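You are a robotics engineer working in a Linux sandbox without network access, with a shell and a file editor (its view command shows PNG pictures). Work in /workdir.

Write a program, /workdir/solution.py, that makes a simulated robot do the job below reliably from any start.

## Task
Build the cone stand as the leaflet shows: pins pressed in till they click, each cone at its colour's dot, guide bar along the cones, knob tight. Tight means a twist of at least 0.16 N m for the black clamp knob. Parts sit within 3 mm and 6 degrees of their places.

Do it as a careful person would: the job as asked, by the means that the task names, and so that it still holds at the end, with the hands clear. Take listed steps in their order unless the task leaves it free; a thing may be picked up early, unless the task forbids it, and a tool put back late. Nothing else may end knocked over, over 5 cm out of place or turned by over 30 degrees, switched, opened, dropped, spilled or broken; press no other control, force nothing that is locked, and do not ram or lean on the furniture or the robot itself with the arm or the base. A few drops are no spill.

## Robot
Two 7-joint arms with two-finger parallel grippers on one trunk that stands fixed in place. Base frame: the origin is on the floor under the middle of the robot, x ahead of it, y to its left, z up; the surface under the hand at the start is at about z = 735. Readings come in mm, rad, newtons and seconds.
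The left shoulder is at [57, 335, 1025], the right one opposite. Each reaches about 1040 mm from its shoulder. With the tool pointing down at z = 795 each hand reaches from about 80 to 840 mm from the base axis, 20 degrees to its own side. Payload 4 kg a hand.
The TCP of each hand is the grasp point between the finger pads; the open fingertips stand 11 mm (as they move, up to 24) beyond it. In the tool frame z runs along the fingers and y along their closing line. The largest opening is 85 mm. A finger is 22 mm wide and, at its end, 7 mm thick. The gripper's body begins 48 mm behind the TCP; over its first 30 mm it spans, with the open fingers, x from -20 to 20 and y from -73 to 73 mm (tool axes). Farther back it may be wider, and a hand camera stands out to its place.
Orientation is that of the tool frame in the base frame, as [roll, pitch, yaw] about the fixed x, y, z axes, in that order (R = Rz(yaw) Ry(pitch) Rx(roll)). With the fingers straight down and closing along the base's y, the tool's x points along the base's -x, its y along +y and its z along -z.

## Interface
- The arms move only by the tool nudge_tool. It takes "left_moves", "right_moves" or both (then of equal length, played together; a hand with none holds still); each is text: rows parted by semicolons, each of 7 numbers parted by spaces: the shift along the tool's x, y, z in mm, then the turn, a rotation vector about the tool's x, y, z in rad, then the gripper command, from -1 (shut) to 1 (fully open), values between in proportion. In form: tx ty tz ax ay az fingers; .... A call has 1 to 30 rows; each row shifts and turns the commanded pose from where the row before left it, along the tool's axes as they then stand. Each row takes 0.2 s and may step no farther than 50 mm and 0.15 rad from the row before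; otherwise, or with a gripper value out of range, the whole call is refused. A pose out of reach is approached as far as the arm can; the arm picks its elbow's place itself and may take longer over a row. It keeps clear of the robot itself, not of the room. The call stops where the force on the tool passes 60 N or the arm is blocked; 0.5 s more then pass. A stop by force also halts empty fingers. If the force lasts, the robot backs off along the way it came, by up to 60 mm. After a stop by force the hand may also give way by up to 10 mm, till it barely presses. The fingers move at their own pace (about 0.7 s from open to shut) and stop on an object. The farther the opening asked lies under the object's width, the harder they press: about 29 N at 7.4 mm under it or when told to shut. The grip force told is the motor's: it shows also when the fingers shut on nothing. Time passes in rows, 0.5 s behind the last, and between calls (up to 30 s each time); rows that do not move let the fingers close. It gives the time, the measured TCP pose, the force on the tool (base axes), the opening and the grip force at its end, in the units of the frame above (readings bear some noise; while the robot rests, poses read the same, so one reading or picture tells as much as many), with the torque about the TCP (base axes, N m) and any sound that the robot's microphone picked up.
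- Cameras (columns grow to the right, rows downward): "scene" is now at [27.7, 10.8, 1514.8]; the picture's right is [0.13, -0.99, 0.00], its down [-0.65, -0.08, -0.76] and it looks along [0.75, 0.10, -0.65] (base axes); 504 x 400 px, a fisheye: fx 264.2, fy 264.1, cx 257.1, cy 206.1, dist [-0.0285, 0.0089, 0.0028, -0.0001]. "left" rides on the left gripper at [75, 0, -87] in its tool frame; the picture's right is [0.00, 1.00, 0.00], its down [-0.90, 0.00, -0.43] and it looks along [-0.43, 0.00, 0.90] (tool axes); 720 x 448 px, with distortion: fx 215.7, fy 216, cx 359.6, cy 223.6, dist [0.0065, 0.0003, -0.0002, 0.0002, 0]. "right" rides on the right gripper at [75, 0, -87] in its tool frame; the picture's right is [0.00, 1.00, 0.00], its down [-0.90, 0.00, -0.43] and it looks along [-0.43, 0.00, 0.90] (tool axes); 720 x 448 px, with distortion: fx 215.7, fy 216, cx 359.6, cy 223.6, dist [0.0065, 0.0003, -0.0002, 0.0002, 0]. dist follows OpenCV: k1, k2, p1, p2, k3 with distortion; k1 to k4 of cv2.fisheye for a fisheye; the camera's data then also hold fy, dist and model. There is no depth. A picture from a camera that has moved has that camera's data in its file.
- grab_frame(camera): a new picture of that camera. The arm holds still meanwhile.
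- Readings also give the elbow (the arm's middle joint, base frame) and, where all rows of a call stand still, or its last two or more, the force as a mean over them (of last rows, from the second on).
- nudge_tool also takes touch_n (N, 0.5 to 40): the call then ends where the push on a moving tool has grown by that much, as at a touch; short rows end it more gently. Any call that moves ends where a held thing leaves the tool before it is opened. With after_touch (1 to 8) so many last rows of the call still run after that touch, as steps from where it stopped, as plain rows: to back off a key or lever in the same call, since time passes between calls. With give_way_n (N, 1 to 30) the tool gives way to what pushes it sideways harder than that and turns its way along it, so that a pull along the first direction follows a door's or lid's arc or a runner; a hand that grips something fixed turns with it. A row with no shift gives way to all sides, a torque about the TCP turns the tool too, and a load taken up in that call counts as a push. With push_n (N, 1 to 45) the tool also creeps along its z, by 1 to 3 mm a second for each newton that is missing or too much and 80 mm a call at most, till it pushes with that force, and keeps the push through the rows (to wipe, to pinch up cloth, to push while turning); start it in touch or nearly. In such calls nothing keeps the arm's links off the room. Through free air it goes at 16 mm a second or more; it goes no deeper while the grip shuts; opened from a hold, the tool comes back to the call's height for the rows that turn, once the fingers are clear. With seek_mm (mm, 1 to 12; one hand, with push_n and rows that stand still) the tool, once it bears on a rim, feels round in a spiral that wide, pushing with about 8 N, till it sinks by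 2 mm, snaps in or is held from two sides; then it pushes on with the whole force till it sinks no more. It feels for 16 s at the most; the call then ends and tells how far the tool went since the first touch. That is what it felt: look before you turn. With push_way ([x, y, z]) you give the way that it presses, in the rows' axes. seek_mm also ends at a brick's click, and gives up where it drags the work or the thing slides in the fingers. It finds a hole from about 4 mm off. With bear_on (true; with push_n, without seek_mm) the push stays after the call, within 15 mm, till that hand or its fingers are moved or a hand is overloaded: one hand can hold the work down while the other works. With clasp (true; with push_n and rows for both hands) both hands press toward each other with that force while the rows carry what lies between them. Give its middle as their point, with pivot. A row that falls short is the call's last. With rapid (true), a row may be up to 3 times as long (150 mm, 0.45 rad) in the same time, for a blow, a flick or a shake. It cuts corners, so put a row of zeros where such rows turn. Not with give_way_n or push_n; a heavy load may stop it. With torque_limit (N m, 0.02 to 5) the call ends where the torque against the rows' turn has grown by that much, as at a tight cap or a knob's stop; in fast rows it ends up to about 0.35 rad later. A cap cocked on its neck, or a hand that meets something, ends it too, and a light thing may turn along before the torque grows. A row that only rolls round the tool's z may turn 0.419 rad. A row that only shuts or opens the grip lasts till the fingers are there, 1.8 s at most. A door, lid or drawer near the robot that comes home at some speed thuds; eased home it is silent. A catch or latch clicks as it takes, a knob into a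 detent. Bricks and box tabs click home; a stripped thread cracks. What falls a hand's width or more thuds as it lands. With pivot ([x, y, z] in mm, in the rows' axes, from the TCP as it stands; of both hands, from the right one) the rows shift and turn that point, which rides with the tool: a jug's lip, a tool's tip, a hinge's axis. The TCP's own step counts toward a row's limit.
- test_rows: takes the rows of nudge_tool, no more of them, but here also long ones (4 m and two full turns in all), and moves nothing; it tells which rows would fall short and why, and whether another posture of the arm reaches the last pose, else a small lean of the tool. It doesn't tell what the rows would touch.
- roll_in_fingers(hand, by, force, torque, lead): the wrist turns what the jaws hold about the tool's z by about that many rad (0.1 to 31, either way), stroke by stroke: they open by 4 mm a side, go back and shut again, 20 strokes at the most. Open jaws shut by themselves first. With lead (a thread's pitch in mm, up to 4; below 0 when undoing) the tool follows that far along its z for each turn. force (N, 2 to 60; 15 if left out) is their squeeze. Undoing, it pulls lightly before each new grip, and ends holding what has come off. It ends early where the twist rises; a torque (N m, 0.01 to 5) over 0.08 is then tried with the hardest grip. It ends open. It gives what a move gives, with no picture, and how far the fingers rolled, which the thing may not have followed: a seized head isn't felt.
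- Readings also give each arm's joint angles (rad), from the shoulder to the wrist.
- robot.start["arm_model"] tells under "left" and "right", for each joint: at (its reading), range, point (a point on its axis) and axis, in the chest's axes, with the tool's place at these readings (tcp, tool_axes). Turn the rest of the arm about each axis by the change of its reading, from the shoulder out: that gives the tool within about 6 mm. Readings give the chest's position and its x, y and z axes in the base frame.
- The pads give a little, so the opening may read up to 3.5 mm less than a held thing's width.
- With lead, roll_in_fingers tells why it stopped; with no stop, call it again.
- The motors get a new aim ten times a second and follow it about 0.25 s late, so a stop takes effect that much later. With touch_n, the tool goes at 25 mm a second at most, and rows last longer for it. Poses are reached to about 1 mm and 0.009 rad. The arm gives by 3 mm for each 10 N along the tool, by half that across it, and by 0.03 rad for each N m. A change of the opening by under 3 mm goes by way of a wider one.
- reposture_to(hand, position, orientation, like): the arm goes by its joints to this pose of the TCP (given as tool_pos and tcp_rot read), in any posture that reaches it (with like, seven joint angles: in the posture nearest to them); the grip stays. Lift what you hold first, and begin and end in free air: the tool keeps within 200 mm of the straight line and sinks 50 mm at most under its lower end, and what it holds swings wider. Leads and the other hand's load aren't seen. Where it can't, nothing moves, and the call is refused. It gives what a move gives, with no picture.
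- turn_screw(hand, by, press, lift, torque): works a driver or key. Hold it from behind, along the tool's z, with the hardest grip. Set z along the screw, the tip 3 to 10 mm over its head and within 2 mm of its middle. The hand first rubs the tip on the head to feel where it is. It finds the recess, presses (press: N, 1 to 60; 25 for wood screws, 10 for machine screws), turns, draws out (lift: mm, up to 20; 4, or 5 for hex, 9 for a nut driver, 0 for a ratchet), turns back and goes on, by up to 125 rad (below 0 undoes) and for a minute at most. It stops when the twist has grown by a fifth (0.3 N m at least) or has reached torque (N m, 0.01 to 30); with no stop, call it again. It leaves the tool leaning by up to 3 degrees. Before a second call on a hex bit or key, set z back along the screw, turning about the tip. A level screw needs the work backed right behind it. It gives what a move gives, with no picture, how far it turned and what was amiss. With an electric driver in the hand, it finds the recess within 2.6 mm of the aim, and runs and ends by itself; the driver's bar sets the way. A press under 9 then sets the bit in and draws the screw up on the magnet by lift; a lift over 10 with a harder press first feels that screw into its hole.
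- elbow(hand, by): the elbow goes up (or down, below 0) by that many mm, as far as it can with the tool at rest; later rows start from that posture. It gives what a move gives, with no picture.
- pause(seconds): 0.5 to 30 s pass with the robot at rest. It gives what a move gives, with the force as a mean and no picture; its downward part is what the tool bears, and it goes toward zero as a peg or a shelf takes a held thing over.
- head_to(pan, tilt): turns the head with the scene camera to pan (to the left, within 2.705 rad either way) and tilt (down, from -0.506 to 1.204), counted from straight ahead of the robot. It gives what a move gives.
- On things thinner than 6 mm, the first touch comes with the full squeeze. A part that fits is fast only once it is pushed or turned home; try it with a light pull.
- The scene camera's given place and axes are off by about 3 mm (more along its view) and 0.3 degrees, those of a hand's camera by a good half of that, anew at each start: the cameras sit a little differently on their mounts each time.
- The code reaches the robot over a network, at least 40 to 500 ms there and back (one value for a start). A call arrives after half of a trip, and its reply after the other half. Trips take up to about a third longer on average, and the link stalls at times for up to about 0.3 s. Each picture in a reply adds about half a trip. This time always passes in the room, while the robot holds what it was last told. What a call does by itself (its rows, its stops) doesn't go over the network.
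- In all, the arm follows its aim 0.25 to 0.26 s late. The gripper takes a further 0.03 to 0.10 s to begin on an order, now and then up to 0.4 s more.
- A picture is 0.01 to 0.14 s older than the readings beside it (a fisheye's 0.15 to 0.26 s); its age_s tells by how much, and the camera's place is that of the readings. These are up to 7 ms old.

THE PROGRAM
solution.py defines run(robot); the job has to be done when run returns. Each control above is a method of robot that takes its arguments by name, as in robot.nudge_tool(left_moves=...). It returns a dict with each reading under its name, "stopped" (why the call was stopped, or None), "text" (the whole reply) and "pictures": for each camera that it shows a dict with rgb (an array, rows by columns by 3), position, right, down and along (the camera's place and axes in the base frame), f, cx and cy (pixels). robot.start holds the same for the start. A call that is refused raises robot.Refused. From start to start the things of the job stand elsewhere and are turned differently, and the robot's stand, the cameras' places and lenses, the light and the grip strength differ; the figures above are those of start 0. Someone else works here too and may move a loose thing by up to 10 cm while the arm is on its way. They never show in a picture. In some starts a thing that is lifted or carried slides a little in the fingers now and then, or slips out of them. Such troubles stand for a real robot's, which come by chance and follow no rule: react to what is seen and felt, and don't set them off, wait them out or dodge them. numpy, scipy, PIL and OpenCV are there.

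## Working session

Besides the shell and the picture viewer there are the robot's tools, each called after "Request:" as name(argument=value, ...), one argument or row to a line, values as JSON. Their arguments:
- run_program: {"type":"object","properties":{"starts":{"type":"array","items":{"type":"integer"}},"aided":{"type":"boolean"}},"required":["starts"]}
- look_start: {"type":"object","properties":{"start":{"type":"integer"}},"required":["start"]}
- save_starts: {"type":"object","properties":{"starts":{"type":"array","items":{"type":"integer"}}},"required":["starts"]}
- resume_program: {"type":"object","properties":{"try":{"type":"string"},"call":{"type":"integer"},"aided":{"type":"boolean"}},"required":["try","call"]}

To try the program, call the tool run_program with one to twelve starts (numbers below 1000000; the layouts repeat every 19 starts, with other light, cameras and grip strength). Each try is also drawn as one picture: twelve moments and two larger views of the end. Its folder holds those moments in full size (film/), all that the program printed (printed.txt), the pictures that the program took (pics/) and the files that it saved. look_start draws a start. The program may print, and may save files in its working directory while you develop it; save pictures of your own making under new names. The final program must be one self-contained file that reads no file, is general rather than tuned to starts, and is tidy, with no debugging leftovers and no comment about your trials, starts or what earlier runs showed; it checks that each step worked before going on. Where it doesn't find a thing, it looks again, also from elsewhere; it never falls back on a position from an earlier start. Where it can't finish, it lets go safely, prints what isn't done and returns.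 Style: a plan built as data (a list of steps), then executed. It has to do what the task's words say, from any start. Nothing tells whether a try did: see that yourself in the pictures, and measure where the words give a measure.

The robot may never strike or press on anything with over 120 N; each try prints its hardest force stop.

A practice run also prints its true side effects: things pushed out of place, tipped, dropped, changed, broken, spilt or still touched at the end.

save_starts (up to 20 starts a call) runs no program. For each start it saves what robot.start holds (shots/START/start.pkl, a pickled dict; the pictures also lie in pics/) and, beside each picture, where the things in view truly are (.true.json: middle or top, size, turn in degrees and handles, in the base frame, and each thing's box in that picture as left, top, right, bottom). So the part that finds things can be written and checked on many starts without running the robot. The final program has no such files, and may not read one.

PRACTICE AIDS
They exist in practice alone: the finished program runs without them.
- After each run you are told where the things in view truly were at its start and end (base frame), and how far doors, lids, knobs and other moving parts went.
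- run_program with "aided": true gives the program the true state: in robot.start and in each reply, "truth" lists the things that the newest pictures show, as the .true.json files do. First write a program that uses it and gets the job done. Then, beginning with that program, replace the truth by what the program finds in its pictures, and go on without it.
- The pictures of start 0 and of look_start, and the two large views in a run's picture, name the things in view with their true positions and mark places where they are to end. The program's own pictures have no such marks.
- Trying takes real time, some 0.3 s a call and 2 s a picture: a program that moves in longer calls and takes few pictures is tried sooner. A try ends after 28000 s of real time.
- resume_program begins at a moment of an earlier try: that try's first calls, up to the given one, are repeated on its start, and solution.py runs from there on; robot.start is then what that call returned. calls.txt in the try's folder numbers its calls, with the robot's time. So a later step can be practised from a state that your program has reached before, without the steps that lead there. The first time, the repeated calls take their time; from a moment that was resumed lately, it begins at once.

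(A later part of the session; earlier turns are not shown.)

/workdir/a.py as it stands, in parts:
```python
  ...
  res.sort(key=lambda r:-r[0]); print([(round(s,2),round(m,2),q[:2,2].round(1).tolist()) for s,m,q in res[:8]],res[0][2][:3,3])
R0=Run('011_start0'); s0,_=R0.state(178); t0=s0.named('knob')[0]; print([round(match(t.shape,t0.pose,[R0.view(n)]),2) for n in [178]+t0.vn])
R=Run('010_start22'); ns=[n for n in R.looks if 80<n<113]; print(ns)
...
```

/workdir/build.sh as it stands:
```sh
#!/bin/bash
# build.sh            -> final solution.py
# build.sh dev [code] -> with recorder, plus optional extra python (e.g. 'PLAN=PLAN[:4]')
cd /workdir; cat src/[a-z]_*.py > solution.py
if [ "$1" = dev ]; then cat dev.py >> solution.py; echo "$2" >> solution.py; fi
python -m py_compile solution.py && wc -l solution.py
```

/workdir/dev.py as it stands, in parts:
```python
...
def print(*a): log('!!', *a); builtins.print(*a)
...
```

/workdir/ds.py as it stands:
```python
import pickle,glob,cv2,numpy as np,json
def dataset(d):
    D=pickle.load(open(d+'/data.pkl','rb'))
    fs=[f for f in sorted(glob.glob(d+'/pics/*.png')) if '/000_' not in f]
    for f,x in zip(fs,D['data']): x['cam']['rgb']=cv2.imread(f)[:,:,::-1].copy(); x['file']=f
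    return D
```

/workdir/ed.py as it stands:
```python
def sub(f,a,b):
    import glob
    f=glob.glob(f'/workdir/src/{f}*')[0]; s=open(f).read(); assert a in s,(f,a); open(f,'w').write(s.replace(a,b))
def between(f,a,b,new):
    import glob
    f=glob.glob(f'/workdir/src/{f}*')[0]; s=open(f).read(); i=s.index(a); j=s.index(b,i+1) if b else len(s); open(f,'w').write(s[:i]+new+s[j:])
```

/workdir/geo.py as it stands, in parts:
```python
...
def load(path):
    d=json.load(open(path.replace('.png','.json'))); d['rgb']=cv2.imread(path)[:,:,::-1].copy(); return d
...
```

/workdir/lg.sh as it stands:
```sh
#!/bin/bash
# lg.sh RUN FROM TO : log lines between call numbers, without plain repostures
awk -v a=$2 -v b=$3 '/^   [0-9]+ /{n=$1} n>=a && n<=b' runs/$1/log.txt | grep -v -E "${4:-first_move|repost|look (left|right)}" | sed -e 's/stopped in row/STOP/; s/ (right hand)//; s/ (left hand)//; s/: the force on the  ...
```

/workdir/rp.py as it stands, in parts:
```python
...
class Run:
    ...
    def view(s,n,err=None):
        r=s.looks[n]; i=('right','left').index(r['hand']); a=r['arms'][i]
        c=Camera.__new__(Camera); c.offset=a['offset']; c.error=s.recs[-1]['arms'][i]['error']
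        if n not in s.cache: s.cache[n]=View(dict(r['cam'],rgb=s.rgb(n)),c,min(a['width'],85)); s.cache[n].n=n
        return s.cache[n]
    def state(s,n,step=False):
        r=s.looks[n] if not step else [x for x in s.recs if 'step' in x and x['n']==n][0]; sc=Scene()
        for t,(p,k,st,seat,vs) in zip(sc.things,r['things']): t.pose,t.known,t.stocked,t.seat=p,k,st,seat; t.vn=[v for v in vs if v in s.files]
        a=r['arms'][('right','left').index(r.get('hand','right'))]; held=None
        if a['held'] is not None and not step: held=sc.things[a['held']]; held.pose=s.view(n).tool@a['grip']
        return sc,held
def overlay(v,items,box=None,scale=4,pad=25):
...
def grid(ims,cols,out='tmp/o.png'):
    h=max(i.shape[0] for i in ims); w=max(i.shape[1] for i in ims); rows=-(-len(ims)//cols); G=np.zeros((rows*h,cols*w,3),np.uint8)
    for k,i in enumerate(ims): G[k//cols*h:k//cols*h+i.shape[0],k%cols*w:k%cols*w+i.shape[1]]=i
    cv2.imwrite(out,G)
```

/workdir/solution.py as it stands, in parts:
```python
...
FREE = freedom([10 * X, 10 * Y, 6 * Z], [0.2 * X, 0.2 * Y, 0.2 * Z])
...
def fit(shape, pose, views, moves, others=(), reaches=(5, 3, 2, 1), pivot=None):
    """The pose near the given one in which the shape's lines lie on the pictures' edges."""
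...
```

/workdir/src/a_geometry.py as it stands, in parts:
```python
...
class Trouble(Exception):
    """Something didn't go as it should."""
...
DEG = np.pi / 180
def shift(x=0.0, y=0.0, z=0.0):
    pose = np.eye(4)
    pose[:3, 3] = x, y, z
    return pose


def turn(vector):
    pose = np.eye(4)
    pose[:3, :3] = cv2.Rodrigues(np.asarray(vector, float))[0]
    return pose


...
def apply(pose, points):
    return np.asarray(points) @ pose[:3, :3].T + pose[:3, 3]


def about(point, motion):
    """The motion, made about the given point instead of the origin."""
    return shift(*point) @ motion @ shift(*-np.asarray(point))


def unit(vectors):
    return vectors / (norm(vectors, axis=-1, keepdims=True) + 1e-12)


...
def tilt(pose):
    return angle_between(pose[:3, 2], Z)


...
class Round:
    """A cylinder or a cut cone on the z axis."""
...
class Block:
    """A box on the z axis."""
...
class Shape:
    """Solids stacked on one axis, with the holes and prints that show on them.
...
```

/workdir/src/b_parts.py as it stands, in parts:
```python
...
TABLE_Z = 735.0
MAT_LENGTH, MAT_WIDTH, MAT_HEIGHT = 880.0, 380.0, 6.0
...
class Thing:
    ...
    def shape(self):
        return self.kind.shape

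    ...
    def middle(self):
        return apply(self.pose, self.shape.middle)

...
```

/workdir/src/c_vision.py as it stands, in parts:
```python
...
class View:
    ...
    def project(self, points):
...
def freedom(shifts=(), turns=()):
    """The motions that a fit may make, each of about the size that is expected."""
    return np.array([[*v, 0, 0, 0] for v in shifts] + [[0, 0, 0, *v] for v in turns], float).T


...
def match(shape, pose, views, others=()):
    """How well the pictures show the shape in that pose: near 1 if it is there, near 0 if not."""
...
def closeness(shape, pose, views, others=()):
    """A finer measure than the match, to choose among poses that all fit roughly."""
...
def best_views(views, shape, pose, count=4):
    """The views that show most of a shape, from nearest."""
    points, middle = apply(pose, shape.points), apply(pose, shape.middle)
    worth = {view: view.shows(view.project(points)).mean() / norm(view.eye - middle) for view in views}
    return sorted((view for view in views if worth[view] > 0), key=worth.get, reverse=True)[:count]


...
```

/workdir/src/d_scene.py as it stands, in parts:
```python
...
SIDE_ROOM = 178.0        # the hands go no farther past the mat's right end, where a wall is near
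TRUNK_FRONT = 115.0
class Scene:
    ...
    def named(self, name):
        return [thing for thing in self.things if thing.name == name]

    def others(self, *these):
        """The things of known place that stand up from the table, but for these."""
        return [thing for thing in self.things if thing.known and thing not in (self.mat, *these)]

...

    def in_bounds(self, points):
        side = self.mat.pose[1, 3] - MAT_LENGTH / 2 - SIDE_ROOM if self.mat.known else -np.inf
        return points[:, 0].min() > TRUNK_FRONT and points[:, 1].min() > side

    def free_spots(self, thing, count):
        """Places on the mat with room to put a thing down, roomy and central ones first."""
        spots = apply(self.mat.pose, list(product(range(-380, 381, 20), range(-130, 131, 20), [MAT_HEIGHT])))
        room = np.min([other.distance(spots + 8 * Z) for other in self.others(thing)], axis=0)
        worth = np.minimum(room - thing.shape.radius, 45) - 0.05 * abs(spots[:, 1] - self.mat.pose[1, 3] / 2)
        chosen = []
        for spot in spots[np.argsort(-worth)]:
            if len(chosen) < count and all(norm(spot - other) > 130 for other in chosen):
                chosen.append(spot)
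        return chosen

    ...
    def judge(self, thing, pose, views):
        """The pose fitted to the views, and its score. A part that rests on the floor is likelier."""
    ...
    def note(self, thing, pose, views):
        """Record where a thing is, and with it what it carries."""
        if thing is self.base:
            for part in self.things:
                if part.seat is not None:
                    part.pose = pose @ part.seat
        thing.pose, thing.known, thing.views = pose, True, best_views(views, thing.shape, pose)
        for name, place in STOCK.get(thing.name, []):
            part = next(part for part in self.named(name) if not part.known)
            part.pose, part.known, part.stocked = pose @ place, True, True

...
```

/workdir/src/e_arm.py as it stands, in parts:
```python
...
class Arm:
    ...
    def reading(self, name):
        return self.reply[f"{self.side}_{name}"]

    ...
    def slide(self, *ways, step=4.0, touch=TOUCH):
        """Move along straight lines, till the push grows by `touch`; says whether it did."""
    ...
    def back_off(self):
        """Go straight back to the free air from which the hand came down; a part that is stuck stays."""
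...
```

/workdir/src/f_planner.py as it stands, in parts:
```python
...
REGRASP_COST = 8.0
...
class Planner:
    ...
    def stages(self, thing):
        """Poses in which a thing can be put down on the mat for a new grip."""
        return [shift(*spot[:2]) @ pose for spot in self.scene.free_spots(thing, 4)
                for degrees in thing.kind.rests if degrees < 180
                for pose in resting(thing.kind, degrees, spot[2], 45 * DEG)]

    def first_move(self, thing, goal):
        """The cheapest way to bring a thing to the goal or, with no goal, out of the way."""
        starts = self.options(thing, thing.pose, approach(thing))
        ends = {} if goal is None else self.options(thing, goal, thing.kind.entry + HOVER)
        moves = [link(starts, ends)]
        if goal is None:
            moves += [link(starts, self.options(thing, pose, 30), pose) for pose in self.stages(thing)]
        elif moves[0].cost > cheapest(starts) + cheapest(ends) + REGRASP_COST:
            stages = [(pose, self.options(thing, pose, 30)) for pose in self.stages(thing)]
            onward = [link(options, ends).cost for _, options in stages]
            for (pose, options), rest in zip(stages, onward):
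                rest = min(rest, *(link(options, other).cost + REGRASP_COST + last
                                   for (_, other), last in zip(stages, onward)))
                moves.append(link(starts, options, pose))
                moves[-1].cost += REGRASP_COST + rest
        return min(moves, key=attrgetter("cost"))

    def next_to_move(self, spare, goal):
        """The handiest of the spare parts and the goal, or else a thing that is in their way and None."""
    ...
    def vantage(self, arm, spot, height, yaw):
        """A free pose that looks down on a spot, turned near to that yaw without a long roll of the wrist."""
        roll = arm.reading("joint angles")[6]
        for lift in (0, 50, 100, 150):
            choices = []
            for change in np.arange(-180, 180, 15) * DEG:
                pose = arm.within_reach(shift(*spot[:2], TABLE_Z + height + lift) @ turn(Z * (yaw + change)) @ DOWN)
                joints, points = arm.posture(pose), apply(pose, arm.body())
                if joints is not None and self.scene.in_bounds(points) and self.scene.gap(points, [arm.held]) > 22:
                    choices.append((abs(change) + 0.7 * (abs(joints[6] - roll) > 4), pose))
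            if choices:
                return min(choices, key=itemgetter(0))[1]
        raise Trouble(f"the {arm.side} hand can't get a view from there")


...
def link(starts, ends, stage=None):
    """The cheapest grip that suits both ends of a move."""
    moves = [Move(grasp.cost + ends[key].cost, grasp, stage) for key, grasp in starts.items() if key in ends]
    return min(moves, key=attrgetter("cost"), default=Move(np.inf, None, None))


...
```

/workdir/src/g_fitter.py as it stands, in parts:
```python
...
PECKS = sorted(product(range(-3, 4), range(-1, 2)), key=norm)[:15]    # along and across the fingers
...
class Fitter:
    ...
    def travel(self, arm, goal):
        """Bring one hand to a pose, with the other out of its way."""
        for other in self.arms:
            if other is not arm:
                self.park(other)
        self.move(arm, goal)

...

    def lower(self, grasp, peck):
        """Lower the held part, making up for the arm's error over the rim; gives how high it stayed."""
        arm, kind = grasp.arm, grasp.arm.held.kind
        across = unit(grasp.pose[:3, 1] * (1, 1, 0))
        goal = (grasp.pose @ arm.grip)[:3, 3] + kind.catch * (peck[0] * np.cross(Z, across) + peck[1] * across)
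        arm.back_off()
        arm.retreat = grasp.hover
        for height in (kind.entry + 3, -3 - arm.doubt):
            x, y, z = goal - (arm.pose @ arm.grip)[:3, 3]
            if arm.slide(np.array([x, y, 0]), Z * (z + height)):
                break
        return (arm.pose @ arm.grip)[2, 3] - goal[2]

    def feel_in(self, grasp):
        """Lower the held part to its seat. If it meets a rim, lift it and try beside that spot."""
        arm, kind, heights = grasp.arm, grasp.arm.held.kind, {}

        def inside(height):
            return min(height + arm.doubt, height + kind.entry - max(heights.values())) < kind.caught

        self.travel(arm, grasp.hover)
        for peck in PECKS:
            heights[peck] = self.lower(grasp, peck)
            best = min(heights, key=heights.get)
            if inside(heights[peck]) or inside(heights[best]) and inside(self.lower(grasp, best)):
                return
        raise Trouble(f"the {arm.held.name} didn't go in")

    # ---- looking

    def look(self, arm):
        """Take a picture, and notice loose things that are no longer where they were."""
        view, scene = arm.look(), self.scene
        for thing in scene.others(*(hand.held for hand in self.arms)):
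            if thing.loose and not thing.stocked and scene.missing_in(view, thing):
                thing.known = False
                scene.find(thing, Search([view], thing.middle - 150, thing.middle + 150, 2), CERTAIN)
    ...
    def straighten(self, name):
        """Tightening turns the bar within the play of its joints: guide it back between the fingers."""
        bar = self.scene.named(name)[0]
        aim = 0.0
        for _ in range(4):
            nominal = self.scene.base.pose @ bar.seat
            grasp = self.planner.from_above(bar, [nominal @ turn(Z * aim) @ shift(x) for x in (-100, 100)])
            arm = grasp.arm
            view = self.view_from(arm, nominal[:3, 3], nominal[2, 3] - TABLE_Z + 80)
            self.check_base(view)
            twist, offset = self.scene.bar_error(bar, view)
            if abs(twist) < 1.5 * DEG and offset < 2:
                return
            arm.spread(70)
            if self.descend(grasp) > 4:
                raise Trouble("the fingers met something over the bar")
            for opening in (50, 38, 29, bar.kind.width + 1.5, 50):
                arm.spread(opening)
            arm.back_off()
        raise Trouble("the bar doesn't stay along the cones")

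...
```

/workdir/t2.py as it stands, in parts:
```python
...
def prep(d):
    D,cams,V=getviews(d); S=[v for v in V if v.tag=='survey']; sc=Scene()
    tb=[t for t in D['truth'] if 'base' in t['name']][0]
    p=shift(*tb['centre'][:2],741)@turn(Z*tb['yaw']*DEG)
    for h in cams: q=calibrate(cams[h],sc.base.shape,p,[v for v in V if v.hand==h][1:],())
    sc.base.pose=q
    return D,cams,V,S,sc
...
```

```bash
cd /workdir && cat > tmp/e.py <<'EOF'
import sys; sys.path.insert(0,'/workdir')
from ed import *
between('g_','    def lower(self','    # ---- looking','''    def lower(self, grasp, peck):
        """Lower the held part from its hover, a little aside; gives how high over its seat it stayed."""
        arm, across = grasp.arm, unit(grasp.pose[:3, 1] * (1, 1, 0))
        aside = arm.held.kind.catch * (peck[0] * np.cross(Z, across) + peck[1] * across)
        arm.back_off()
        arm.retreat = grasp.hover
        x, y, z = (grasp.pose - arm.aim)[:3, 3]
        arm.slide(aside + (x, y, 0), Z * (z - 3 - arm.doubt))
        return ((arm.pose - grasp.pose) @ arm.grip)[2, 3]

    def feel_in(self, grasp):
        """Lower the held part to its seat. If it meets a rim, lift it and try beside that spot."""
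        arm, kind, heights = grasp.arm, grasp.arm.held.kind, {}

        def inside(height):
            rim = np.median(list(heights.values()))
            return height + arm.doubt < kind.caught or rim - height > kind.entry - kind.caught

        self.travel(arm, grasp.hover)
        for peck in PECKS:
            heights[peck] = self.lower(grasp, peck)
            best = min(heights, key=heights.get)
            if inside(heights[peck]) or inside(heights[best]) and inside(self.lower(grasp, best)):
                return
        raise Trouble(f"the {arm.held.name} didn't go in")

''')
sub('d_','part.pose = pose @ part.seat','part.pose = pose @ inv(thing.pose) @ part.pose')
sub('g_','''        aim = 0.0
''','')
sub('g_','nominal @ turn(Z * aim) @ shift(x)','nominal @ shift(x)')
between('d_','    def in_bounds(self','    def free_spots','''    def bounds(self):
        """The least x and y that a hand may reach."""
        side = self.mat.pose[1, 3] - MAT_LENGTH / 2 - SIDE_ROOM if self.mat.known else -np.inf
        return np.array([TRUNK_FRONT, side])

    def in_bounds(self, points):
        return bool(np.all(points[:, :2] > self.bounds()))

''')
sub('f_','''        roll = arm.reading("joint angles")[6]
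''','''        roll, spot = arm.reading("joint angles")[6], np.maximum(spot[:2], self.scene.bounds() + 110)
''')
sub('f_','shift(*spot[:2], TABLE_Z + height + lift)','shift(*spot, TABLE_Z + height + lift)')
between('f_','            stages = [(pose, self.options(thing, pose, 30))','        return min(moves, key=attrgetter("cost"))\n\n    def next','''            stages = self.stages(thing)
            options = [self.options(thing, pose, 30) for pose in stages]
            links = np.array([[link(a, b).cost + REGRASP_COST for b in options + [ends]] for a in options])
            onward = links[:, -1]
            for _ in range(2):
                onward = (links + [*onward, 0]).min(axis=1)
            for pose, there, rest in zip(stages, options, onward):
                moves.append(link(starts, there, pose))
                moves[-1].cost += rest
''')
EOF
python tmp/e.py && ./build.sh && cat t2.py | head -40
```

```text
1731 solution.py
exec(open('t1.py').read().split("if __name__")[0]); exec(open('src/d_scene.py').read())
def prep(d):
    D,cams,V=getviews(d); S=[v for v in V if v.tag=='survey']; sc=Scene()
    tb=[t for t in D['truth'] if 'base' in t['name']][0]
    p=shift(*tb['centre'][:2],741)@turn(Z*tb['yaw']*DEG)
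    for h in cams: q=calibrate(cams[h],sc.base.shape,p,[v for v in V if v.hand==h][1:],())
    sc.base.pose=q
    return D,cams,V,S,sc
if __name__=='__main__':
  out={}
  for d in sorted(glob.glob('runs/009*')):
    D,cams,V,S,sc=prep(d); s=Search(S,(130,-850),(1100,850),3); print(d)
    for t in sc.things[1:5]+sc.named('bar'):
        t0=time.time(); P=sc.proposals(t,s); t1=time.time()
        R=sorted((sc.judge(t,p,S) for p in P),key=lambda r:-r[1]); t.pose=R[0][0]
        print('  ',t.name,t.pose[:3,3],round(heading(t.pose)/DEG,1),round(tilt(t.pose)/DEG,1),np.array([r[1] for r in R]),round(t1-t0,1),round(time.time()-t1,1))
    out[d]=[t.pose for t in sc.things]
  pickle.dump(out,open('tmp/poses.pkl','wb'))
```

```bash
cd /workdir && cat t1.py | head -30; cat > tmp/k.py <<'EOF'
import sys; sys.path.insert(0,'/workdir')
exec(open('t2.py').read().split("\nif __name__")[0])
P=pickle.load(open('tmp/poses.pkl','rb'))
SHIFTING=freedom([10*X,10*Y,6*Z])
for d in sorted(P):
    D,cams,V,S,sc=prep(d); S=[v for v in V if v.tag!='close']
    for t,p in zip(sc.things,P[d]): t.pose=p; t.known=True
    k=sc.things[-1]; tr=[x for x in D['truth'] if 'knob' in x['name']][0]; k.known=False
    views=best_views(S,k.shape,k.pose); others=sc.others(k)
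    t0=time.time()
    p0,s0=sc.judge(k,k.pose,S)
    res=[]
    for a in (0.2,0.4):
        for b in np.arange(6)*np.pi/3+a*2.6:
            st=about(apply(p0,Z*k.kind.hold),turn(a*np.array([np.cos(b),np.sin(b),0])))@p0
            p=fit(k.shape,fit(k.shape,st,views,SHIFTING,others,(3,2)),views,FREE,others,(3,2,1,1))
            res.append((closeness(k.shape,p,views,others),match(k.shape,p,views,others),tilt(p)/DEG,apply(p,k.shape.middle)-tr['centre']))
    res.sort(key=lambda r:-r[0])
    print(d,'true tilt',tr['tilt'],'judge',round(tilt(p0)/DEG),round(s0,2),round(closeness(k.shape,p0,views,others),2),'|',' ; '.join(f'{c:.2f} {m:.2f} t{t:.0f} {e}' for c,m,t,e in res[:3]),round(time.time()-t0,1))
EOF
python tmp/k.py
```

```text
import time,sys
exec(''.join(open(f'src/{n}.py').read() for n in ['a_geometry','b_parts','c_vision']))
from ds import *
np.set_printoptions(precision=2,suppress=True,linewidth=200)
def getviews(d):
    D=dataset(d); cams={h:Camera(json.load(open(f'{d}/pics/000_{h}.json')),np.array(D['start'][h+'_tool_pos'])) for h in('left','right')}
    V=[]
    for x in D['data']:
        v=View(x['cam'],cams[x['hand']],85); v.tag=x['tag']; v.hand=x['hand']; V.append(v)
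    return D,cams,V
def draw(v,things,s=2,box=None):
    im=v.rgb.copy(); im[v.clear==0]=im[v.clear==0]//2+np.uint8([0,0,70])
    im=cv2.resize(im,None,fx=s,fy=s,interpolation=cv2.INTER_CUBIC)
    for t in things:
        p,w,_=v.outline(t.shape,t.pose,[o for o in things if o is not t and o.name not in('mat',)])
        if len(p):
            for u in (v.project(p)+.5)*s-.5: cv2.circle(im,(int(u[0]*8),int(u[1]*8)),7,(0,255,255),-1,cv2.LINE_AA,3)
    if box: im=im[int(box[1]*s):int(box[3]*s),int(box[0]*s):int(box[2]*s)]
    return im[:,:,::-1]
if __name__=='__main__':
  for d in sorted(glob.glob('runs/009*')):
    D,cams,V=getviews(d); S=[v for v in V if v.tag=='survey']; t0=time.time()
    s=Search(S,(150,-700),(900,700),3)
    k=KINDS['base']; out=[]
    for p in s.by_outline(k.shape,resting(k,0,741),4,lambda g:1):
        for q in (p,p@turn(Z*np.pi)):
            vs=best_views(S,k.shape,q); q=fit(k.shape,q,vs,SLIDING); out.append((match(k.shape,q,vs),q))
    out.sort(key=lambda x:-x[0]); p=out[0][1]
    tb=[t for t in D['truth'] if 'base' in t['name']][0]
    print(d,np.array([o[0] for o in out[:4]]),p[:3,3],heading(p)/DEG,tb['centre'],tb['yaw'],time.time()-t0)Traceback (most recent call last):
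  File "/workdir/tmp/k.py", line 8, in <module>
    k=sc.things[-1]; tr=[x for x in D['truth'] if 'knob' in x['name']][0]; k.known=False
                        ~~~~~~~~~~~~~~~~~~~~~~~~~~~~~~~~~~~~~~~~~~~~~~^^^
IndexError: list index out of range
```

```bash
cd /workdir && sed -i "s/if 'knob' in x\['name'\]\]\[0\]/if 'knob' in x['name']]; tr=tr[0] if tr else dict(centre=k.middle,tilt=None)/" tmp/k.py && python tmp/k.py
```

```text
runs/009_start20 true tilt None judge 0 0.76 0.67 | 0.70 0.77 t8 [-0.46 -1.32 -0.9 ] ; 0.70 0.78 t9 [-0.52 -1.36 -0.94] ; 0.70 0.77 t8 [-0.43 -1.3  -0.87] 0.8
runs/009_start22 true tilt None judge 10 0.52 0.58 | 0.70 0.69 t22 [0.8  1.73 0.71] ; 0.70 0.71 t23 [0.85 1.69 0.9 ] ; 0.70 0.70 t22 [0.84 1.82 0.9 ] 0.8
runs/009_start23 true tilt 0 judge 0 0.74 0.63 | 0.65 0.72 t7 [ 0.94 -0.46 -0.22] ; 0.65 0.74 t4 [ 0.52 -0.14 -0.25] ; 0.64 0.73 t8 [ 0.77 -0.47 -0.24] 0.7
runs/009_start24 true tilt None judge 27 0.65 0.55 | 0.57 0.60 t13 [ 0.3   0.91 -1.4 ] ; 0.57 0.65 t23 [0.39 0.44 1.79] ; 0.55 0.62 t29 [-0.18 -0.06 -0.77] 0.7
runs/009_start26 true tilt None judge 0 0.67 0.49 | 0.57 0.78 t7 [0.01 0.98 1.92] ; 0.57 0.78 t9 [0.05 0.99 1.89] ; 0.56 0.73 t6 [-0.13  1.47  2.38] 0.7
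runs/009_start27 true tilt None judge 0 0.62 0.49 | 0.58 0.62 t9 [-0.87 -1.34 -1.35] ; 0.57 0.65 t9 [-0.76 -1.1  -1.03] ; 0.56 0.62 t2 [-0.31 -1.3  -1.06] 0.7
runs/009_start31 true tilt None judge 0 0.74 0.52 | 0.60 0.76 t6 [-0.63 -2.5  -2.06] ; 0.60 0.77 t4 [-0.98 -3.38 -3.25] ; 0.60 0.74 t6 [-0.89 -3.64 -3.51] 0.7
runs/009_start35 true tilt None judge 0 0.73 0.58 | 0.61 0.79 t7 [-0.58 -2.47 -2.72] ; 0.60 0.78 t6 [-0.4  -1.55 -1.52] ; 0.60 0.79 t3 [-0.33 -1.06 -0.7 ] 0.8
```

```bash
cd /workdir && grep -n "== " runs/011_start24/log.txt | tail -3; awk '/== knob onto/{f=1} f' runs/011_start24/log.txt | grep -v -E "repost" | sed -e 's/stopped in row/STOP/; s/ (right hand)//; s/ (left hand)//; s/: the force on the tool changed//; s/  */ /g' | cut -c1-170 | head -60
```

```text
222:== silver mast into the black one call 142 clock 328.0 real 558
249:== guide bar onto the mast call 158 clock 356.1 real 592
292:== knob onto the stud call 187 clock 409.1 real 662
== knob onto the stud call 187 clock 409.1 real 662
 first_move knob [ 288.4 -412.1 745.9] 0.4 right z[-1. -2.7 -9.6] x[ 5.6 7.8 -2.8]
 first_move knob [ 288.4 -412.1 745.9] 0.4 right z[-1. -2.7 -9.6] x[ 5.6 7.8 -2.8]
 188 +2.6 r rows2 [0. 0. 0.] g45 @[ 482.7 71.1 1000.6] F[ 0. -0.3 0.1] w45.0/0.2 
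 192 look right
 confirm knob True [ 288. -412.1 745.7] t16.7 0.40
 first_move knob [ 288. -412.1 745.7] 0.4 right z[-1.3 -2.6 -9.6] x[ 6.4 7.2 -2.8]
 194 +2.9 r rows11 [11.3 0. 38.8] g45 touch_n=4.5 @[ 288.1 -407.1 770. ] F[ 0.2 -1.3 -0.4] w44.4/0.0 
 195 look right
 confirm knob True [ 288.2 -411.9 747.8] t26.7 0.32
 196 +1.6 r rows2 [0. 0. 0.] g0 @[ 288.5 -407.6 769.8] F[ 0. -0.1 0.8] w32.1/27.1 
 197 +2.5 r rows9 [-11.2 3. -38.6] g0 touch_n=8.0 @[ 290.6 -406.6 810. ] F[ 0.1 -0.2 -0.2] w32.1/27.1 
 201 look right
 held_pose knob d[0. 0. 0.] 0.0 0.29>0.29 [483. 74.1 984. ] t0.1
 confirm_base True [483. 73.1 751. ] t0.0 h90.3 ERR [1. 0.1 0. ] t0 h90.0 0.90 top [483.3 73.8 937. ] t0.2 h90.6 ERR [ 1.3 -0.2 -0. ] t0 h-90.0 sway [0.3 0.8]
 203 +1.9 r rows6 [-2.9 -0.6 16.7] g0 touch_n=4.5 @[478.2 69.5 987.9] F[ 0.3 -0.2 -0.1] w32.1/27.0 
 204 +1.4 r rows4 [-1.9 0.6 11.4] g0 touch_n=4.5 @[479.1 69.4 987.5] F[ 0.6 -0.7 0.5] w32.1/26.8 STOP 4
 lower (0, 0) h8.2 miss [0.4 0.2]
 205 +1.5 r rows4 [ 2.5 -0.2 -17.6] g0 touch_n=8.0 @[ 479.6 68.8 1006.1] F[-0.5 -0.2 1.3] w32.1/26.6 
 206 +1.9 r rows6 [-4.7 -0.9 17.2] g0 touch_n=4.5 @[475.4 68.6 989.1] F[-0.2 1.1 0.4] w32.1/26.6 
 207 +1.5 r rows5 [-0.7 1.9 12.8] g0 touch_n=4.5 @[479.4 68. 987.1] F[-0.1 -0.1 0.7] w32.1/26.5 STOP 4
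 lower (-1, 0) h7.8 miss [ 0.8 -1.1]
 208 +1.5 r rows4 [ 3.4 -1.4 -17.9] g0 touch_n=8.0 @[ 479. 68.6 1004.8] F[-0.3 0.3 0.3] w32.1/27.1 
 209 +1.8 r rows6 [-2.9 -1.9 16.3] g0 touch_n=4.5 @[476.5 69.8 987.7] F[-0.3 0.3 0.3] w32.1/26.9 
 210 +1.4 r rows4 [-1. 0.7 11.4] g0 touch_n=4.5 @[478.3 70.9 987.3] F[-0.7 -0.2 1.2] w32.1/25.9 STOP 3
 lower (0, -1) h8.0 miss [-0.3 1.8]
 211 +1.5 r rows4 [ 2.2 1.4 -17.9] g0 touch_n=8.0 @[ 478.6 69.9 1005.7] F[-0.2 0.1 -0.3] w32.1/26.8 
 212 +1.9 r rows6 [-3.6 1.9 17. ] g0 touch_n=4.5 @[478.5 66.8 989.4] F[0. 0.2 0.8] w32.1/26.8 
 213 +1.4 r rows5 [-0.7 -0.2 13.2] g0 touch_n=4.5 @[480.5 69. 989.6] F[-0.5 0. 2. ] w32.1/26.4 STOP 4
 lower (0, 1) h10.3 miss [ 1.9 -0.1]
 214 +1.5 r rows4 [ 1.5 -1.4 -15.7] g0 touch_n=8.0 @[ 478.8 69.1 1004.9] F[ 0.1 0. -0.5] w32.1/26.4 
 215 +1.8 r rows6 [-1.8 -0.1 16.6] g0 touch_n=4.5 @[478.5 70.2 987.2] F[0.5 0.7 0.5] w32.1/26.8 
 216 +1.4 r rows4 [-1.3 0.9 10.8] g0 touch_n=4.5 @[480. 69.2 986.8] F[-0.3 -0.7 1.1] w32.1/27.0 STOP 4
 lower (1, 0) h7.5 miss [1.4 0.1]
 217 +1.5 r rows4 [ 2.2 -1. -18.4] g0 touch_n=8.0 @[ 479.4 68.5 1006.2] F[ 0.5 -0.1 0.1] w32.1/26.3 
 218 +1.9 r rows6 [-4.6 -2.2 17.4] g0 touch_n=4.5 @[476.2 69.8 987.5] F[-0.4 -0.8 0.4] w32.1/27.2 
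 219 +1.4 r rows4 [-2. 0.9 11. ] g0 touch_n=4.5 @[477.3 69. 987. ] F[-0.8 0.1 0.8] w32.1/26.7 STOP 4
 lower (-1, -1) h7.8 miss [-1.2 0.1]
 220 +1.5 r rows4 [ 4.3 0.8 -17.8] g0 touch_n=8.0 @[ 479.5 69. 1004.7] F[ 0. -0.3 -0.7] w32.1/26.7 
 221 +1.9 r rows6 [-4.6 0.5 15.8] g0 touch_n=4.5 @[477.8 67.6 989.7] F[ 0.3 0.6 -0.1] w32.1/26.9 
 222 +1.5 r rows5 [-1.9 0.7 13.2] g0 touch_n=4.5 @[478.9 67.9 986.9] F[0. 0. 0.] w32.1/27.0 STOP 4
 lower (-1, 1) h7.6 miss [ 0.3 -1.3]
 223 +1.4 r rows4 [ 3.9 -1. -18. ] g0 touch_n=8.0 @[ 478.3 68.6 1006.1] F[-0.4 0.3 0.2] w32.1/27.0 
 224 +1.9 r rows6 [-1.3 -1.6 17.9] g0 touch_n=4.5 @[478.6 70.4 988.9] F[-0.5 0.3 -0.4] w32.1/26.8 
 225 +1.4 r rows5 [-1.8 -0.5 12.5] g0 touch_n=4.5 @[478.6 72.2 987.3] F[-0.4 0.2 0.3] w32.1/27.3 STOP 4
 lower (1, -1) h8.0 miss [0. 3.]
 226 +1.5 r rows4 [ 1. 2.2 -18.1] g0 touch_n=8.0 @[ 478.6 69.3 1004.6] F[-0.6 -0.1 -0.1] w32.1/26.9 
 227 +1.9 r rows6 [-1.7 1.3 16.3] g0 touch_n=4.5 @[479.8 68.7 988. ] F[ 0.2 -0.4 -0.5] w32.1/27.4 
 228 +1.5 r rows4 [-1.3 0.1 11.7] g0 touch_n=4.5 @[480.8 69.7 986.8] F[ 1.4 -0.1 0.5] w32.1/26.9 STOP 4
 lower (1, 1) h7.5 miss [2.2 0.5]
 229 +1.5 r rows4 [ 1.3 -1.1 -18.6] g0 touch_n=8.0 @[ 477.8 68.5 1005.5] F[-0.6 -0.5 0.6] w32.1/26.9 
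 230 +1.8 r rows6 [-4.6 0. 16.7] g0 touch_n=4.5 @[477.9 67.9 989.4] F[ 0. -0.2 3.2] w32.1/26.4 
 231 +1.5 r rows5 [-3.6 -0.5 12.7] g0 touch_n=4.5 @[476.2 67.3 989.5] F[ 1. -0.4 1.5] w32.1/26.4 STOP 4
 lower (-2, 0) h10.2 miss [-2.3 -1.7]
 232 +1.5 r rows4 [ 5.8 0.4 -15. ] g0 touch_n=8.0 @[ 479.3 68. 1005.9] F[-1.1 0.4 -0.6] w32.1/27.0 
 233 +1.9 r rows6 [-0.5 -1.2 17.8] g0 touch_n=4.5 @[480.8 71.5 986.9] F[-0.3 0.7 1.3] w32.1/26.7 
 234 +1.4 r rows4 [-2.6 0.2 10.3] g0 touch_n=4.5 @[480.1 71.6 986.6] F[-0.5 0.7 0.8] w32.1/26.6 STOP 4
 lower (2, 0) h7.4 miss [1.7 2.7]
 235 +1.5 r rows4 [ 0.7 0.7 -18.9] g0 touch_n=8.0 @[ 479. 68.6 1006.3] F[-0.1 0.5 0.7] w32.1/26.9 
 236 +1.8 r rows6 [-5.7 -2. 17.2] g0 touch_n=4.5 @[475.8 68.4 987.6] F[ 0.3 0.8 -0.3] w32.1/27.1 
```

```bash
cd /workdir && ./lg.sh 011_start24 248 300 'repost|lower|rows[4-6] ' | head -50; cat > tmp/v.py <<'EOF'
import sys; sys.path.insert(0,'/workdir')
from rp import *
R=Run('011_start24'); print(sorted(n for n in R.looks if n>185))
ims=[]
for n in [n for n in sorted(R.looks) if n>185][:9]:
    sc,held=R.state(n); k=sc.things[-1]; v=R.view(n)
    c=v.project(k.middle[None])[0].astype(int); c=np.clip(c,(70,60),(650,388))
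    im=overlay(v,[(k.shape,k.pose)],(c[0]-70,c[1]-60,c[0]+70,c[1]+60),3); cv2.putText(im,str(n),(5,20),0,0.7,(0,255,255),2); ims.append(im)
grid(ims,3)
EOF
python tmp/v.py
```

```text
 249 look right
 confirm_base True [482.3 72.5 751. ] t0.0 h90.3 ERR [ 0.3 -0.5 0. ] t0 h90.0 0.88 top [482.6 73.6 937. ] t0.3 h90.4 ERR [ 0.6 -0.4 -0. ] t0 h-90.0 sway [0.3 1.1]
 confirm_seated knob False [483.2 75.1 961. ] t8.5 0.08 off [1. 3.8 3.5]
!! knob onto the stud: the knob doesn't sit in its place
 255 +1.7 l rows2 [0. 0. 0.] g85 @[432.8 5.5 954.8] F[0.5 0.4 0.2] w84.9/0.0 
 256 look left
 260 look left
 264 look left
 find knob False [483.2 75.1 961. ] t8.5 0.00
 268 look right
 270 look right
 272 look right
 274 look right
 278 look left
 280 look left
 282 look left
 284 look left
 find knob True [654. 295.5 746.7] t43.0 0.64
 first_move knob [654. 295.5 746.7] inf
 first_move blue cone [529.3 298.3 789. ] 0.0 left z[ -0. -0. -10.] x[10. -0. -0.] stage [477.7 359.6 741. ] [0. 0. 1.]
 first_move blue cone [529.3 298.3 789. ] 0.0 left z[ -0. -0. -10.] x[10. -0. -0.] stage [477.7 359.6 741. ] [0. 0. 1.]
 285 +21.6 l rows2 [0. 0. 0.] g63 @[ 328.7 169.3 1000.1] F[-0.2 0. -0.1] w62.7/0.1 
 288 look left
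 confirm blue cone True [529.3 298.3 789. ] t0.0 ERR [0.3 0.3 0. ] t0 0.75
 first_move blue cone [529.3 298.3 789. ] 0.0 left z[ 0. -0. -10.] x[10. -0. 0.] stage [477.7 359.6 741. ] [0. 0. 1.]
 289 +10.3 l rows19 [ 0. -0. 72.] g63 touch_n=4.5 @[528.9 298.1 807.3] F[-0.5 -0.7 0.3] w62.7/0.0 
 290 look left
 confirm blue cone True [529.2 298.2 789. ] t0.0 ERR [0.2 0.2 0. ] t0 0.61
 291 +2.0 l rows2 [0. 0. 0.] g0 @[528.9 298.4 808. ] F[0.4 0.1 0.1] w48.0/26.6 
 292 +3.7 l rows15 [ 0. 0. -72.] g0 touch_n=8.0 @[529.3 298. 878.7] F[-0.2 0. -0.8] w48.0/27.4 
 296 look left
 held_pose blue cone d[0. 0. 0.] 0.0 0.59>0.59 [478.4 358.5 819.1] t0.1 ERR [ 0.4 -0.5 1.1] t0
 confirm_base True [482. 72.4 751. ] t0.0 h90.1 ERR [ 0. -0.6 0. ] t0 h90.0 0.80 top [482. 72.4 937. ] t0.0 h90.1 ERR [ 0. -1.6 0. ] t0 h-90.0 sway [0. 0.]
 297 +3.2 l rows11 [ 0. 0. 42.] g0 touch_n=4.5 @[477.5 358.4 808. ] F[0. 1.1 0.4] w48.0/27.1 STOP 10
 298 +1.4 l rows2 [0. 0. 0.] g63 @[477.5 358.4 808. ] F[ 0.9 -0.5 0.9] w63.4/0.1 
[187, 192, 195, 201, 244, 247, 249, 256, 260, 264, 268, 270, 272, 274, 278, 280, 282, 284, 288, 290, 296, 301]
```

View /workdir/tmp/o.png

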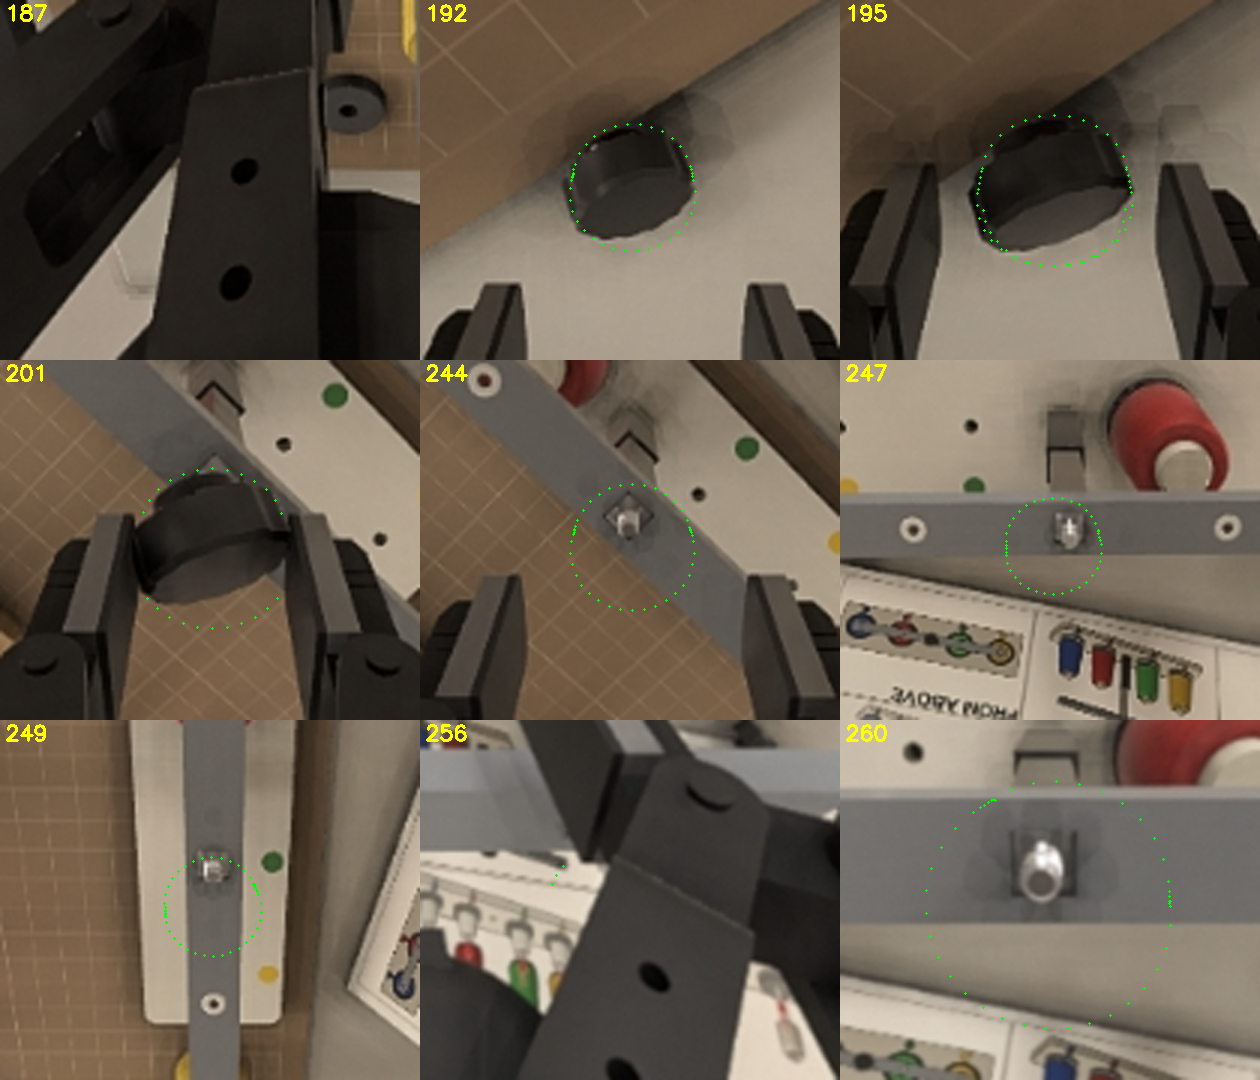

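```bash
cd /workdir && grep -h "held_pose" runs/011*/log.txt runs/010*/log.txt | sed -e 's/d\[.*\] [0-9.]* \([-0-9.]*>[-0-9.]*\).*/\1/' | sort | awk '{k=$2" "(NF>3?$3:""); a[k]=a[k]" "$NF} END{for(k in a) print k":"a[k]}' | cut -c1-260; echo; grep -h " confirm " runs/011*/log.txt | awk '{k=$2" "($3=="True"||$3=="False"?"":$3); a[k]=a[k]" "$NF} END{for(k in a) print k":"a[k]}'; grep -h confirm_seated runs/011*/log.txt | sed -e 's/\[.*\] t.* \([0-9.]*\) off/\1/' | cut -c17-80 | sort
```

```text
red cone: 0.48>0.48 0.52>0.52 0.52>0.52 0.60>0.60
pin d[-2.: t3.7
pin d[-0.1: t5.5
lower mast: 0.33>0.62 0.39>0.57 0.48>0.48 0.52>0.52 0.57>0.57
pin d[3.1: t6.7
pin d[-0.4: t0.4
blue cone: 0.59>0.59
pin d[-0.5: t0.7 t0.6 t5.3
pin d[-0.6: t3.8
pin d[-1.2: t4.1
pin d[-1.3: t0.2
pin d[-1.4: t0.8 t1.2
pin d[1.4: t12.3
pin d[: t0.4 t0.1 t2.1 t2.7 t12.3 t11.2 t3.0 t0.3 t0.1 t2.4 t4.6 t5.3
pin : 0.30>0.30 0.34>0.34 0.37>0.37 0.41>0.41
insert : 0.57>0.57 0.63>0.63 0.67>0.67 0.69>0.69
= held_pose(self.held,: view)
pin d[-2.1: t0.1
knob : 0.29>0.29 0.46>0.46
"solution.py", line: held_pose
pin d[-1.7: t0.5 t0.4
pin d[-0.: t0.1 t0.1
pad : 0.50>0.50 0.63>0.63 0.67>0.67 0.69>0.69
bar : 0.76>0.76 0.80>0.80
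upper mast: 0.31>0.31 0.32>0.32 0.34>0.34
pin d[-1.8: t0.5 t0.4
pin d[-1.: t0.3 t0.4

lower mast: 0.83 0.78 0.82 0.81 0.79 0.82
red cone: 0.69 0.54 0.72 0.57 0.69 0.70 0.66 0.58 0.66 0.59 0.58
blue cone: 0.75 0.61 0.73
insert : 0.78 0.72 0.80 0.71 0.84 0.79 0.78 0.78
pin : 0.64 0.58 0.48 0.63 0.46 0.55 0.62 0.51
knob : 0.54 0.52 0.40 0.32
bar : 0.88 0.85 0.90 0.89 0.86 0.81
pad : 0.76 0.73 0.73 0.72 0.79 0.78 0.77 0.71
upper mast: 0.40 0.52 0.43 0.41 0.38 0.58
 bar True 0.73 [0.5 1.2 0. ]
 bar True 0.77 [0.3 1.3 0. ]
 insert True 0.57 [ 0.1 -0.2  0. ]
 insert True 0.64 [0.3 0.5 0. ]
 insert True 0.70 [-1.1 -0.   0. ]
 insert True 0.75 [0.9 0.3 0. ]
 knob False 0.08 [1.  3.8 3.5]
 knob False 0.20 [-1.4 -6.9  2.5]
 knob False 0.27 [-1.8 -5.7  1.6]
 knob True 0.56 [-0.6 -0.3  0. ]
 knob True 0.61 [0.3 0.  0. ]
 lower mast True 0.71 [-0.3  0.4  0. ]
 lower mast True 0.79 [ 0.4 -0.   0. ]
 lower mast True 0.82 [ 0.2 -0.2  0. ]
 pad True 0.71 [ 0.1 -0.2  0. ]
 pad True 0.71 [ 0.8 -0.2  0. ]
 pad True 0.71 [0.5 0.4 0. ]
 pad True 0.74 [-0.6 -0.1  0. ]
 red cone True 0.67 [-1.1  0.4  0. ]
 red cone True 0.76 [ 0.6 -0.1  0. ]
 red cone True 0.79 [-0.8 -1.   0. ]
 upper mast False 0.37 [-0.7 -1.8 -1.3]
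 upper mast True 0.33 [0.1 0.1 0. ]
 upper mast True 0.41 [-0.3  0.   0. ]
 upper mast True 0.56 [0.1 0.9 0. ]
```

```bash
cd /workdir && cat > tmp/v.py <<'EOF'
import sys; sys.path.insert(0,'/workdir')
from rp import *
ims=[]
for d in ('011_start0','011_start24','011_start35'):
    R=Run(d); st=[x for x in R.recs if 'step' in x]; i=[x['step'] for x in st].index('silver mast into the black one')
    ns=[n for n in sorted(R.looks) if st[i]['n']<n<=st[i+1]['n']][:4]
    for j,n in enumerate(ns):
        sc,held=R.state(n); k=sc.named('upper mast')[0]; v=R.view(n)
        if j==3: k.pose=st[i+1]['things'][6][0]
        c=v.project(apply(k.pose,[[0,0,75.]]))[0].astype(int); c=np.clip(c,(50,75),(670,373))
        im=overlay(v,[(k.shape,k.pose)],(c[0]-50,c[1]-65,c[0]+50,c[1]+75),3); cv2.putText(im,f"{n} {match(k.shape,k.pose,[v],sc.others(k)):.2f}",(5,20),0,0.7,(0,255,255),2); ims.append(im)
grid(ims,4)
EOF
python tmp/v.py
```

```text
(no output)
```

View /workdir/tmp/o.png

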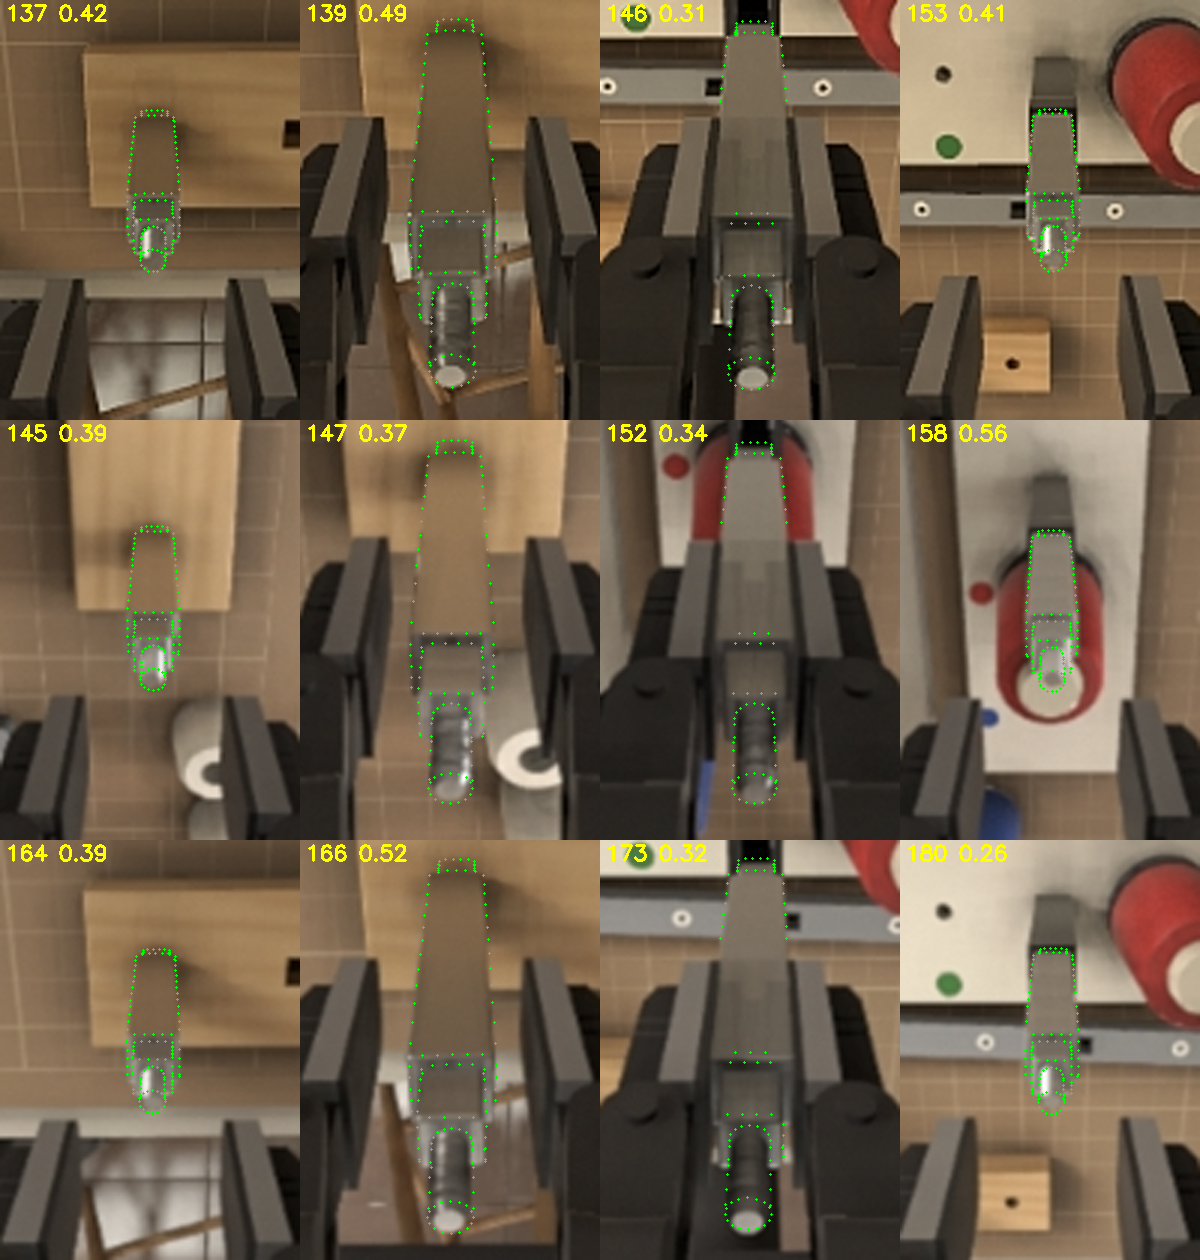

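```bash
cd /workdir && cat > tmp/v.py <<'EOF'
import sys; sys.path.insert(0,'/workdir')
from rp import *
data=[]
for d in ('011_start0','011_start24','011_start35'):
    R=Run(d); st=[x for x in R.recs if 'step' in x]; i=[x['step'] for x in st].index('silver mast into the black one')
    ns=[n for n in sorted(R.looks) if st[i]['n']<n<=st[i+1]['n']]
    for j,n in enumerate(ns):
        sc,held=R.state(n); k=sc.named('upper mast')[0]; v=R.view(n)
        if j>=3: k.pose=st[i+1]['things'][6][0]
        data.append((v,k.pose.copy(),sc.others(k)))
def mk(p): return Shape([Block(p['t'],p['t'],0,13),Block(p['w'],p['w'],13,p['s']),Block(p['q'],p['q'],p['s'],p['u']),Round(p['r'],p['r'],p['u'],p['c']),Round(p['r'],p['r2'],p['c'],p['h'])],soft=[p['c']])
def ev(p,show=False):
    sh=mk(p); S=[]
    for v,pose,o in data:
        q=fit(sh,pose,[v],freedom([.7*X,.7*Y],[.01*Z]),o,(1.5,1)); S.append((match(sh,q,[v],o),closeness(sh,q,[v],o)))
    if show: print(np.round(np.array(S).T*100))
    return np.mean(S)
p=dict(t=10,w=14,s=88,q=10,u=99.5,r=3,c=111,r2=2.2,h=112); b=ev(p,True)
for step in (1,.5,.25):
  for _ in range(2):
    for k in p:
        for s in (step,-step):
            q=dict(p); q[k]+=s*(.4 if k[0]=='r' else 1)
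            if q['c']>=q['h']: continue
            e=ev(q)
            if e>b+.001: p,b=q,e; break
  print(p,b)
ev(p,True)
EOF
python tmp/v.py
```

```text
[[42. 54. 46. 42. 44. 42. 33. 60. 38. 56. 52. 31. 40.]
 [56. 57. 59. 58. 53. 50. 44. 55. 49. 60. 61. 43. 50.]]
{'t': 10, 'w': 14, 's': 88, 'q': 10, 'u': 98.5, 'r': 3, 'c': 111, 'r2': 1.8000000000000003, 'h': 112} 0.5233728183392183
{'t': 10.5, 'w': 14, 's': 88, 'q': 10, 'u': 98.5, 'r': 3, 'c': 111, 'r2': 1.8000000000000003, 'h': 112} 0.5244192687358549
{'t': 10.5, 'w': 14, 's': 88, 'q': 10.25, 'u': 98.5, 'r': 3, 'c': 111, 'r2': 1.8000000000000003, 'h': 112} 0.5258875323452773
[[43. 61. 56. 46. 44. 46. 52. 61. 38. 61. 57. 33. 41.]
 [56. 63. 64. 57. 55. 49. 59. 56. 48. 63. 61. 45. 51.]]
```

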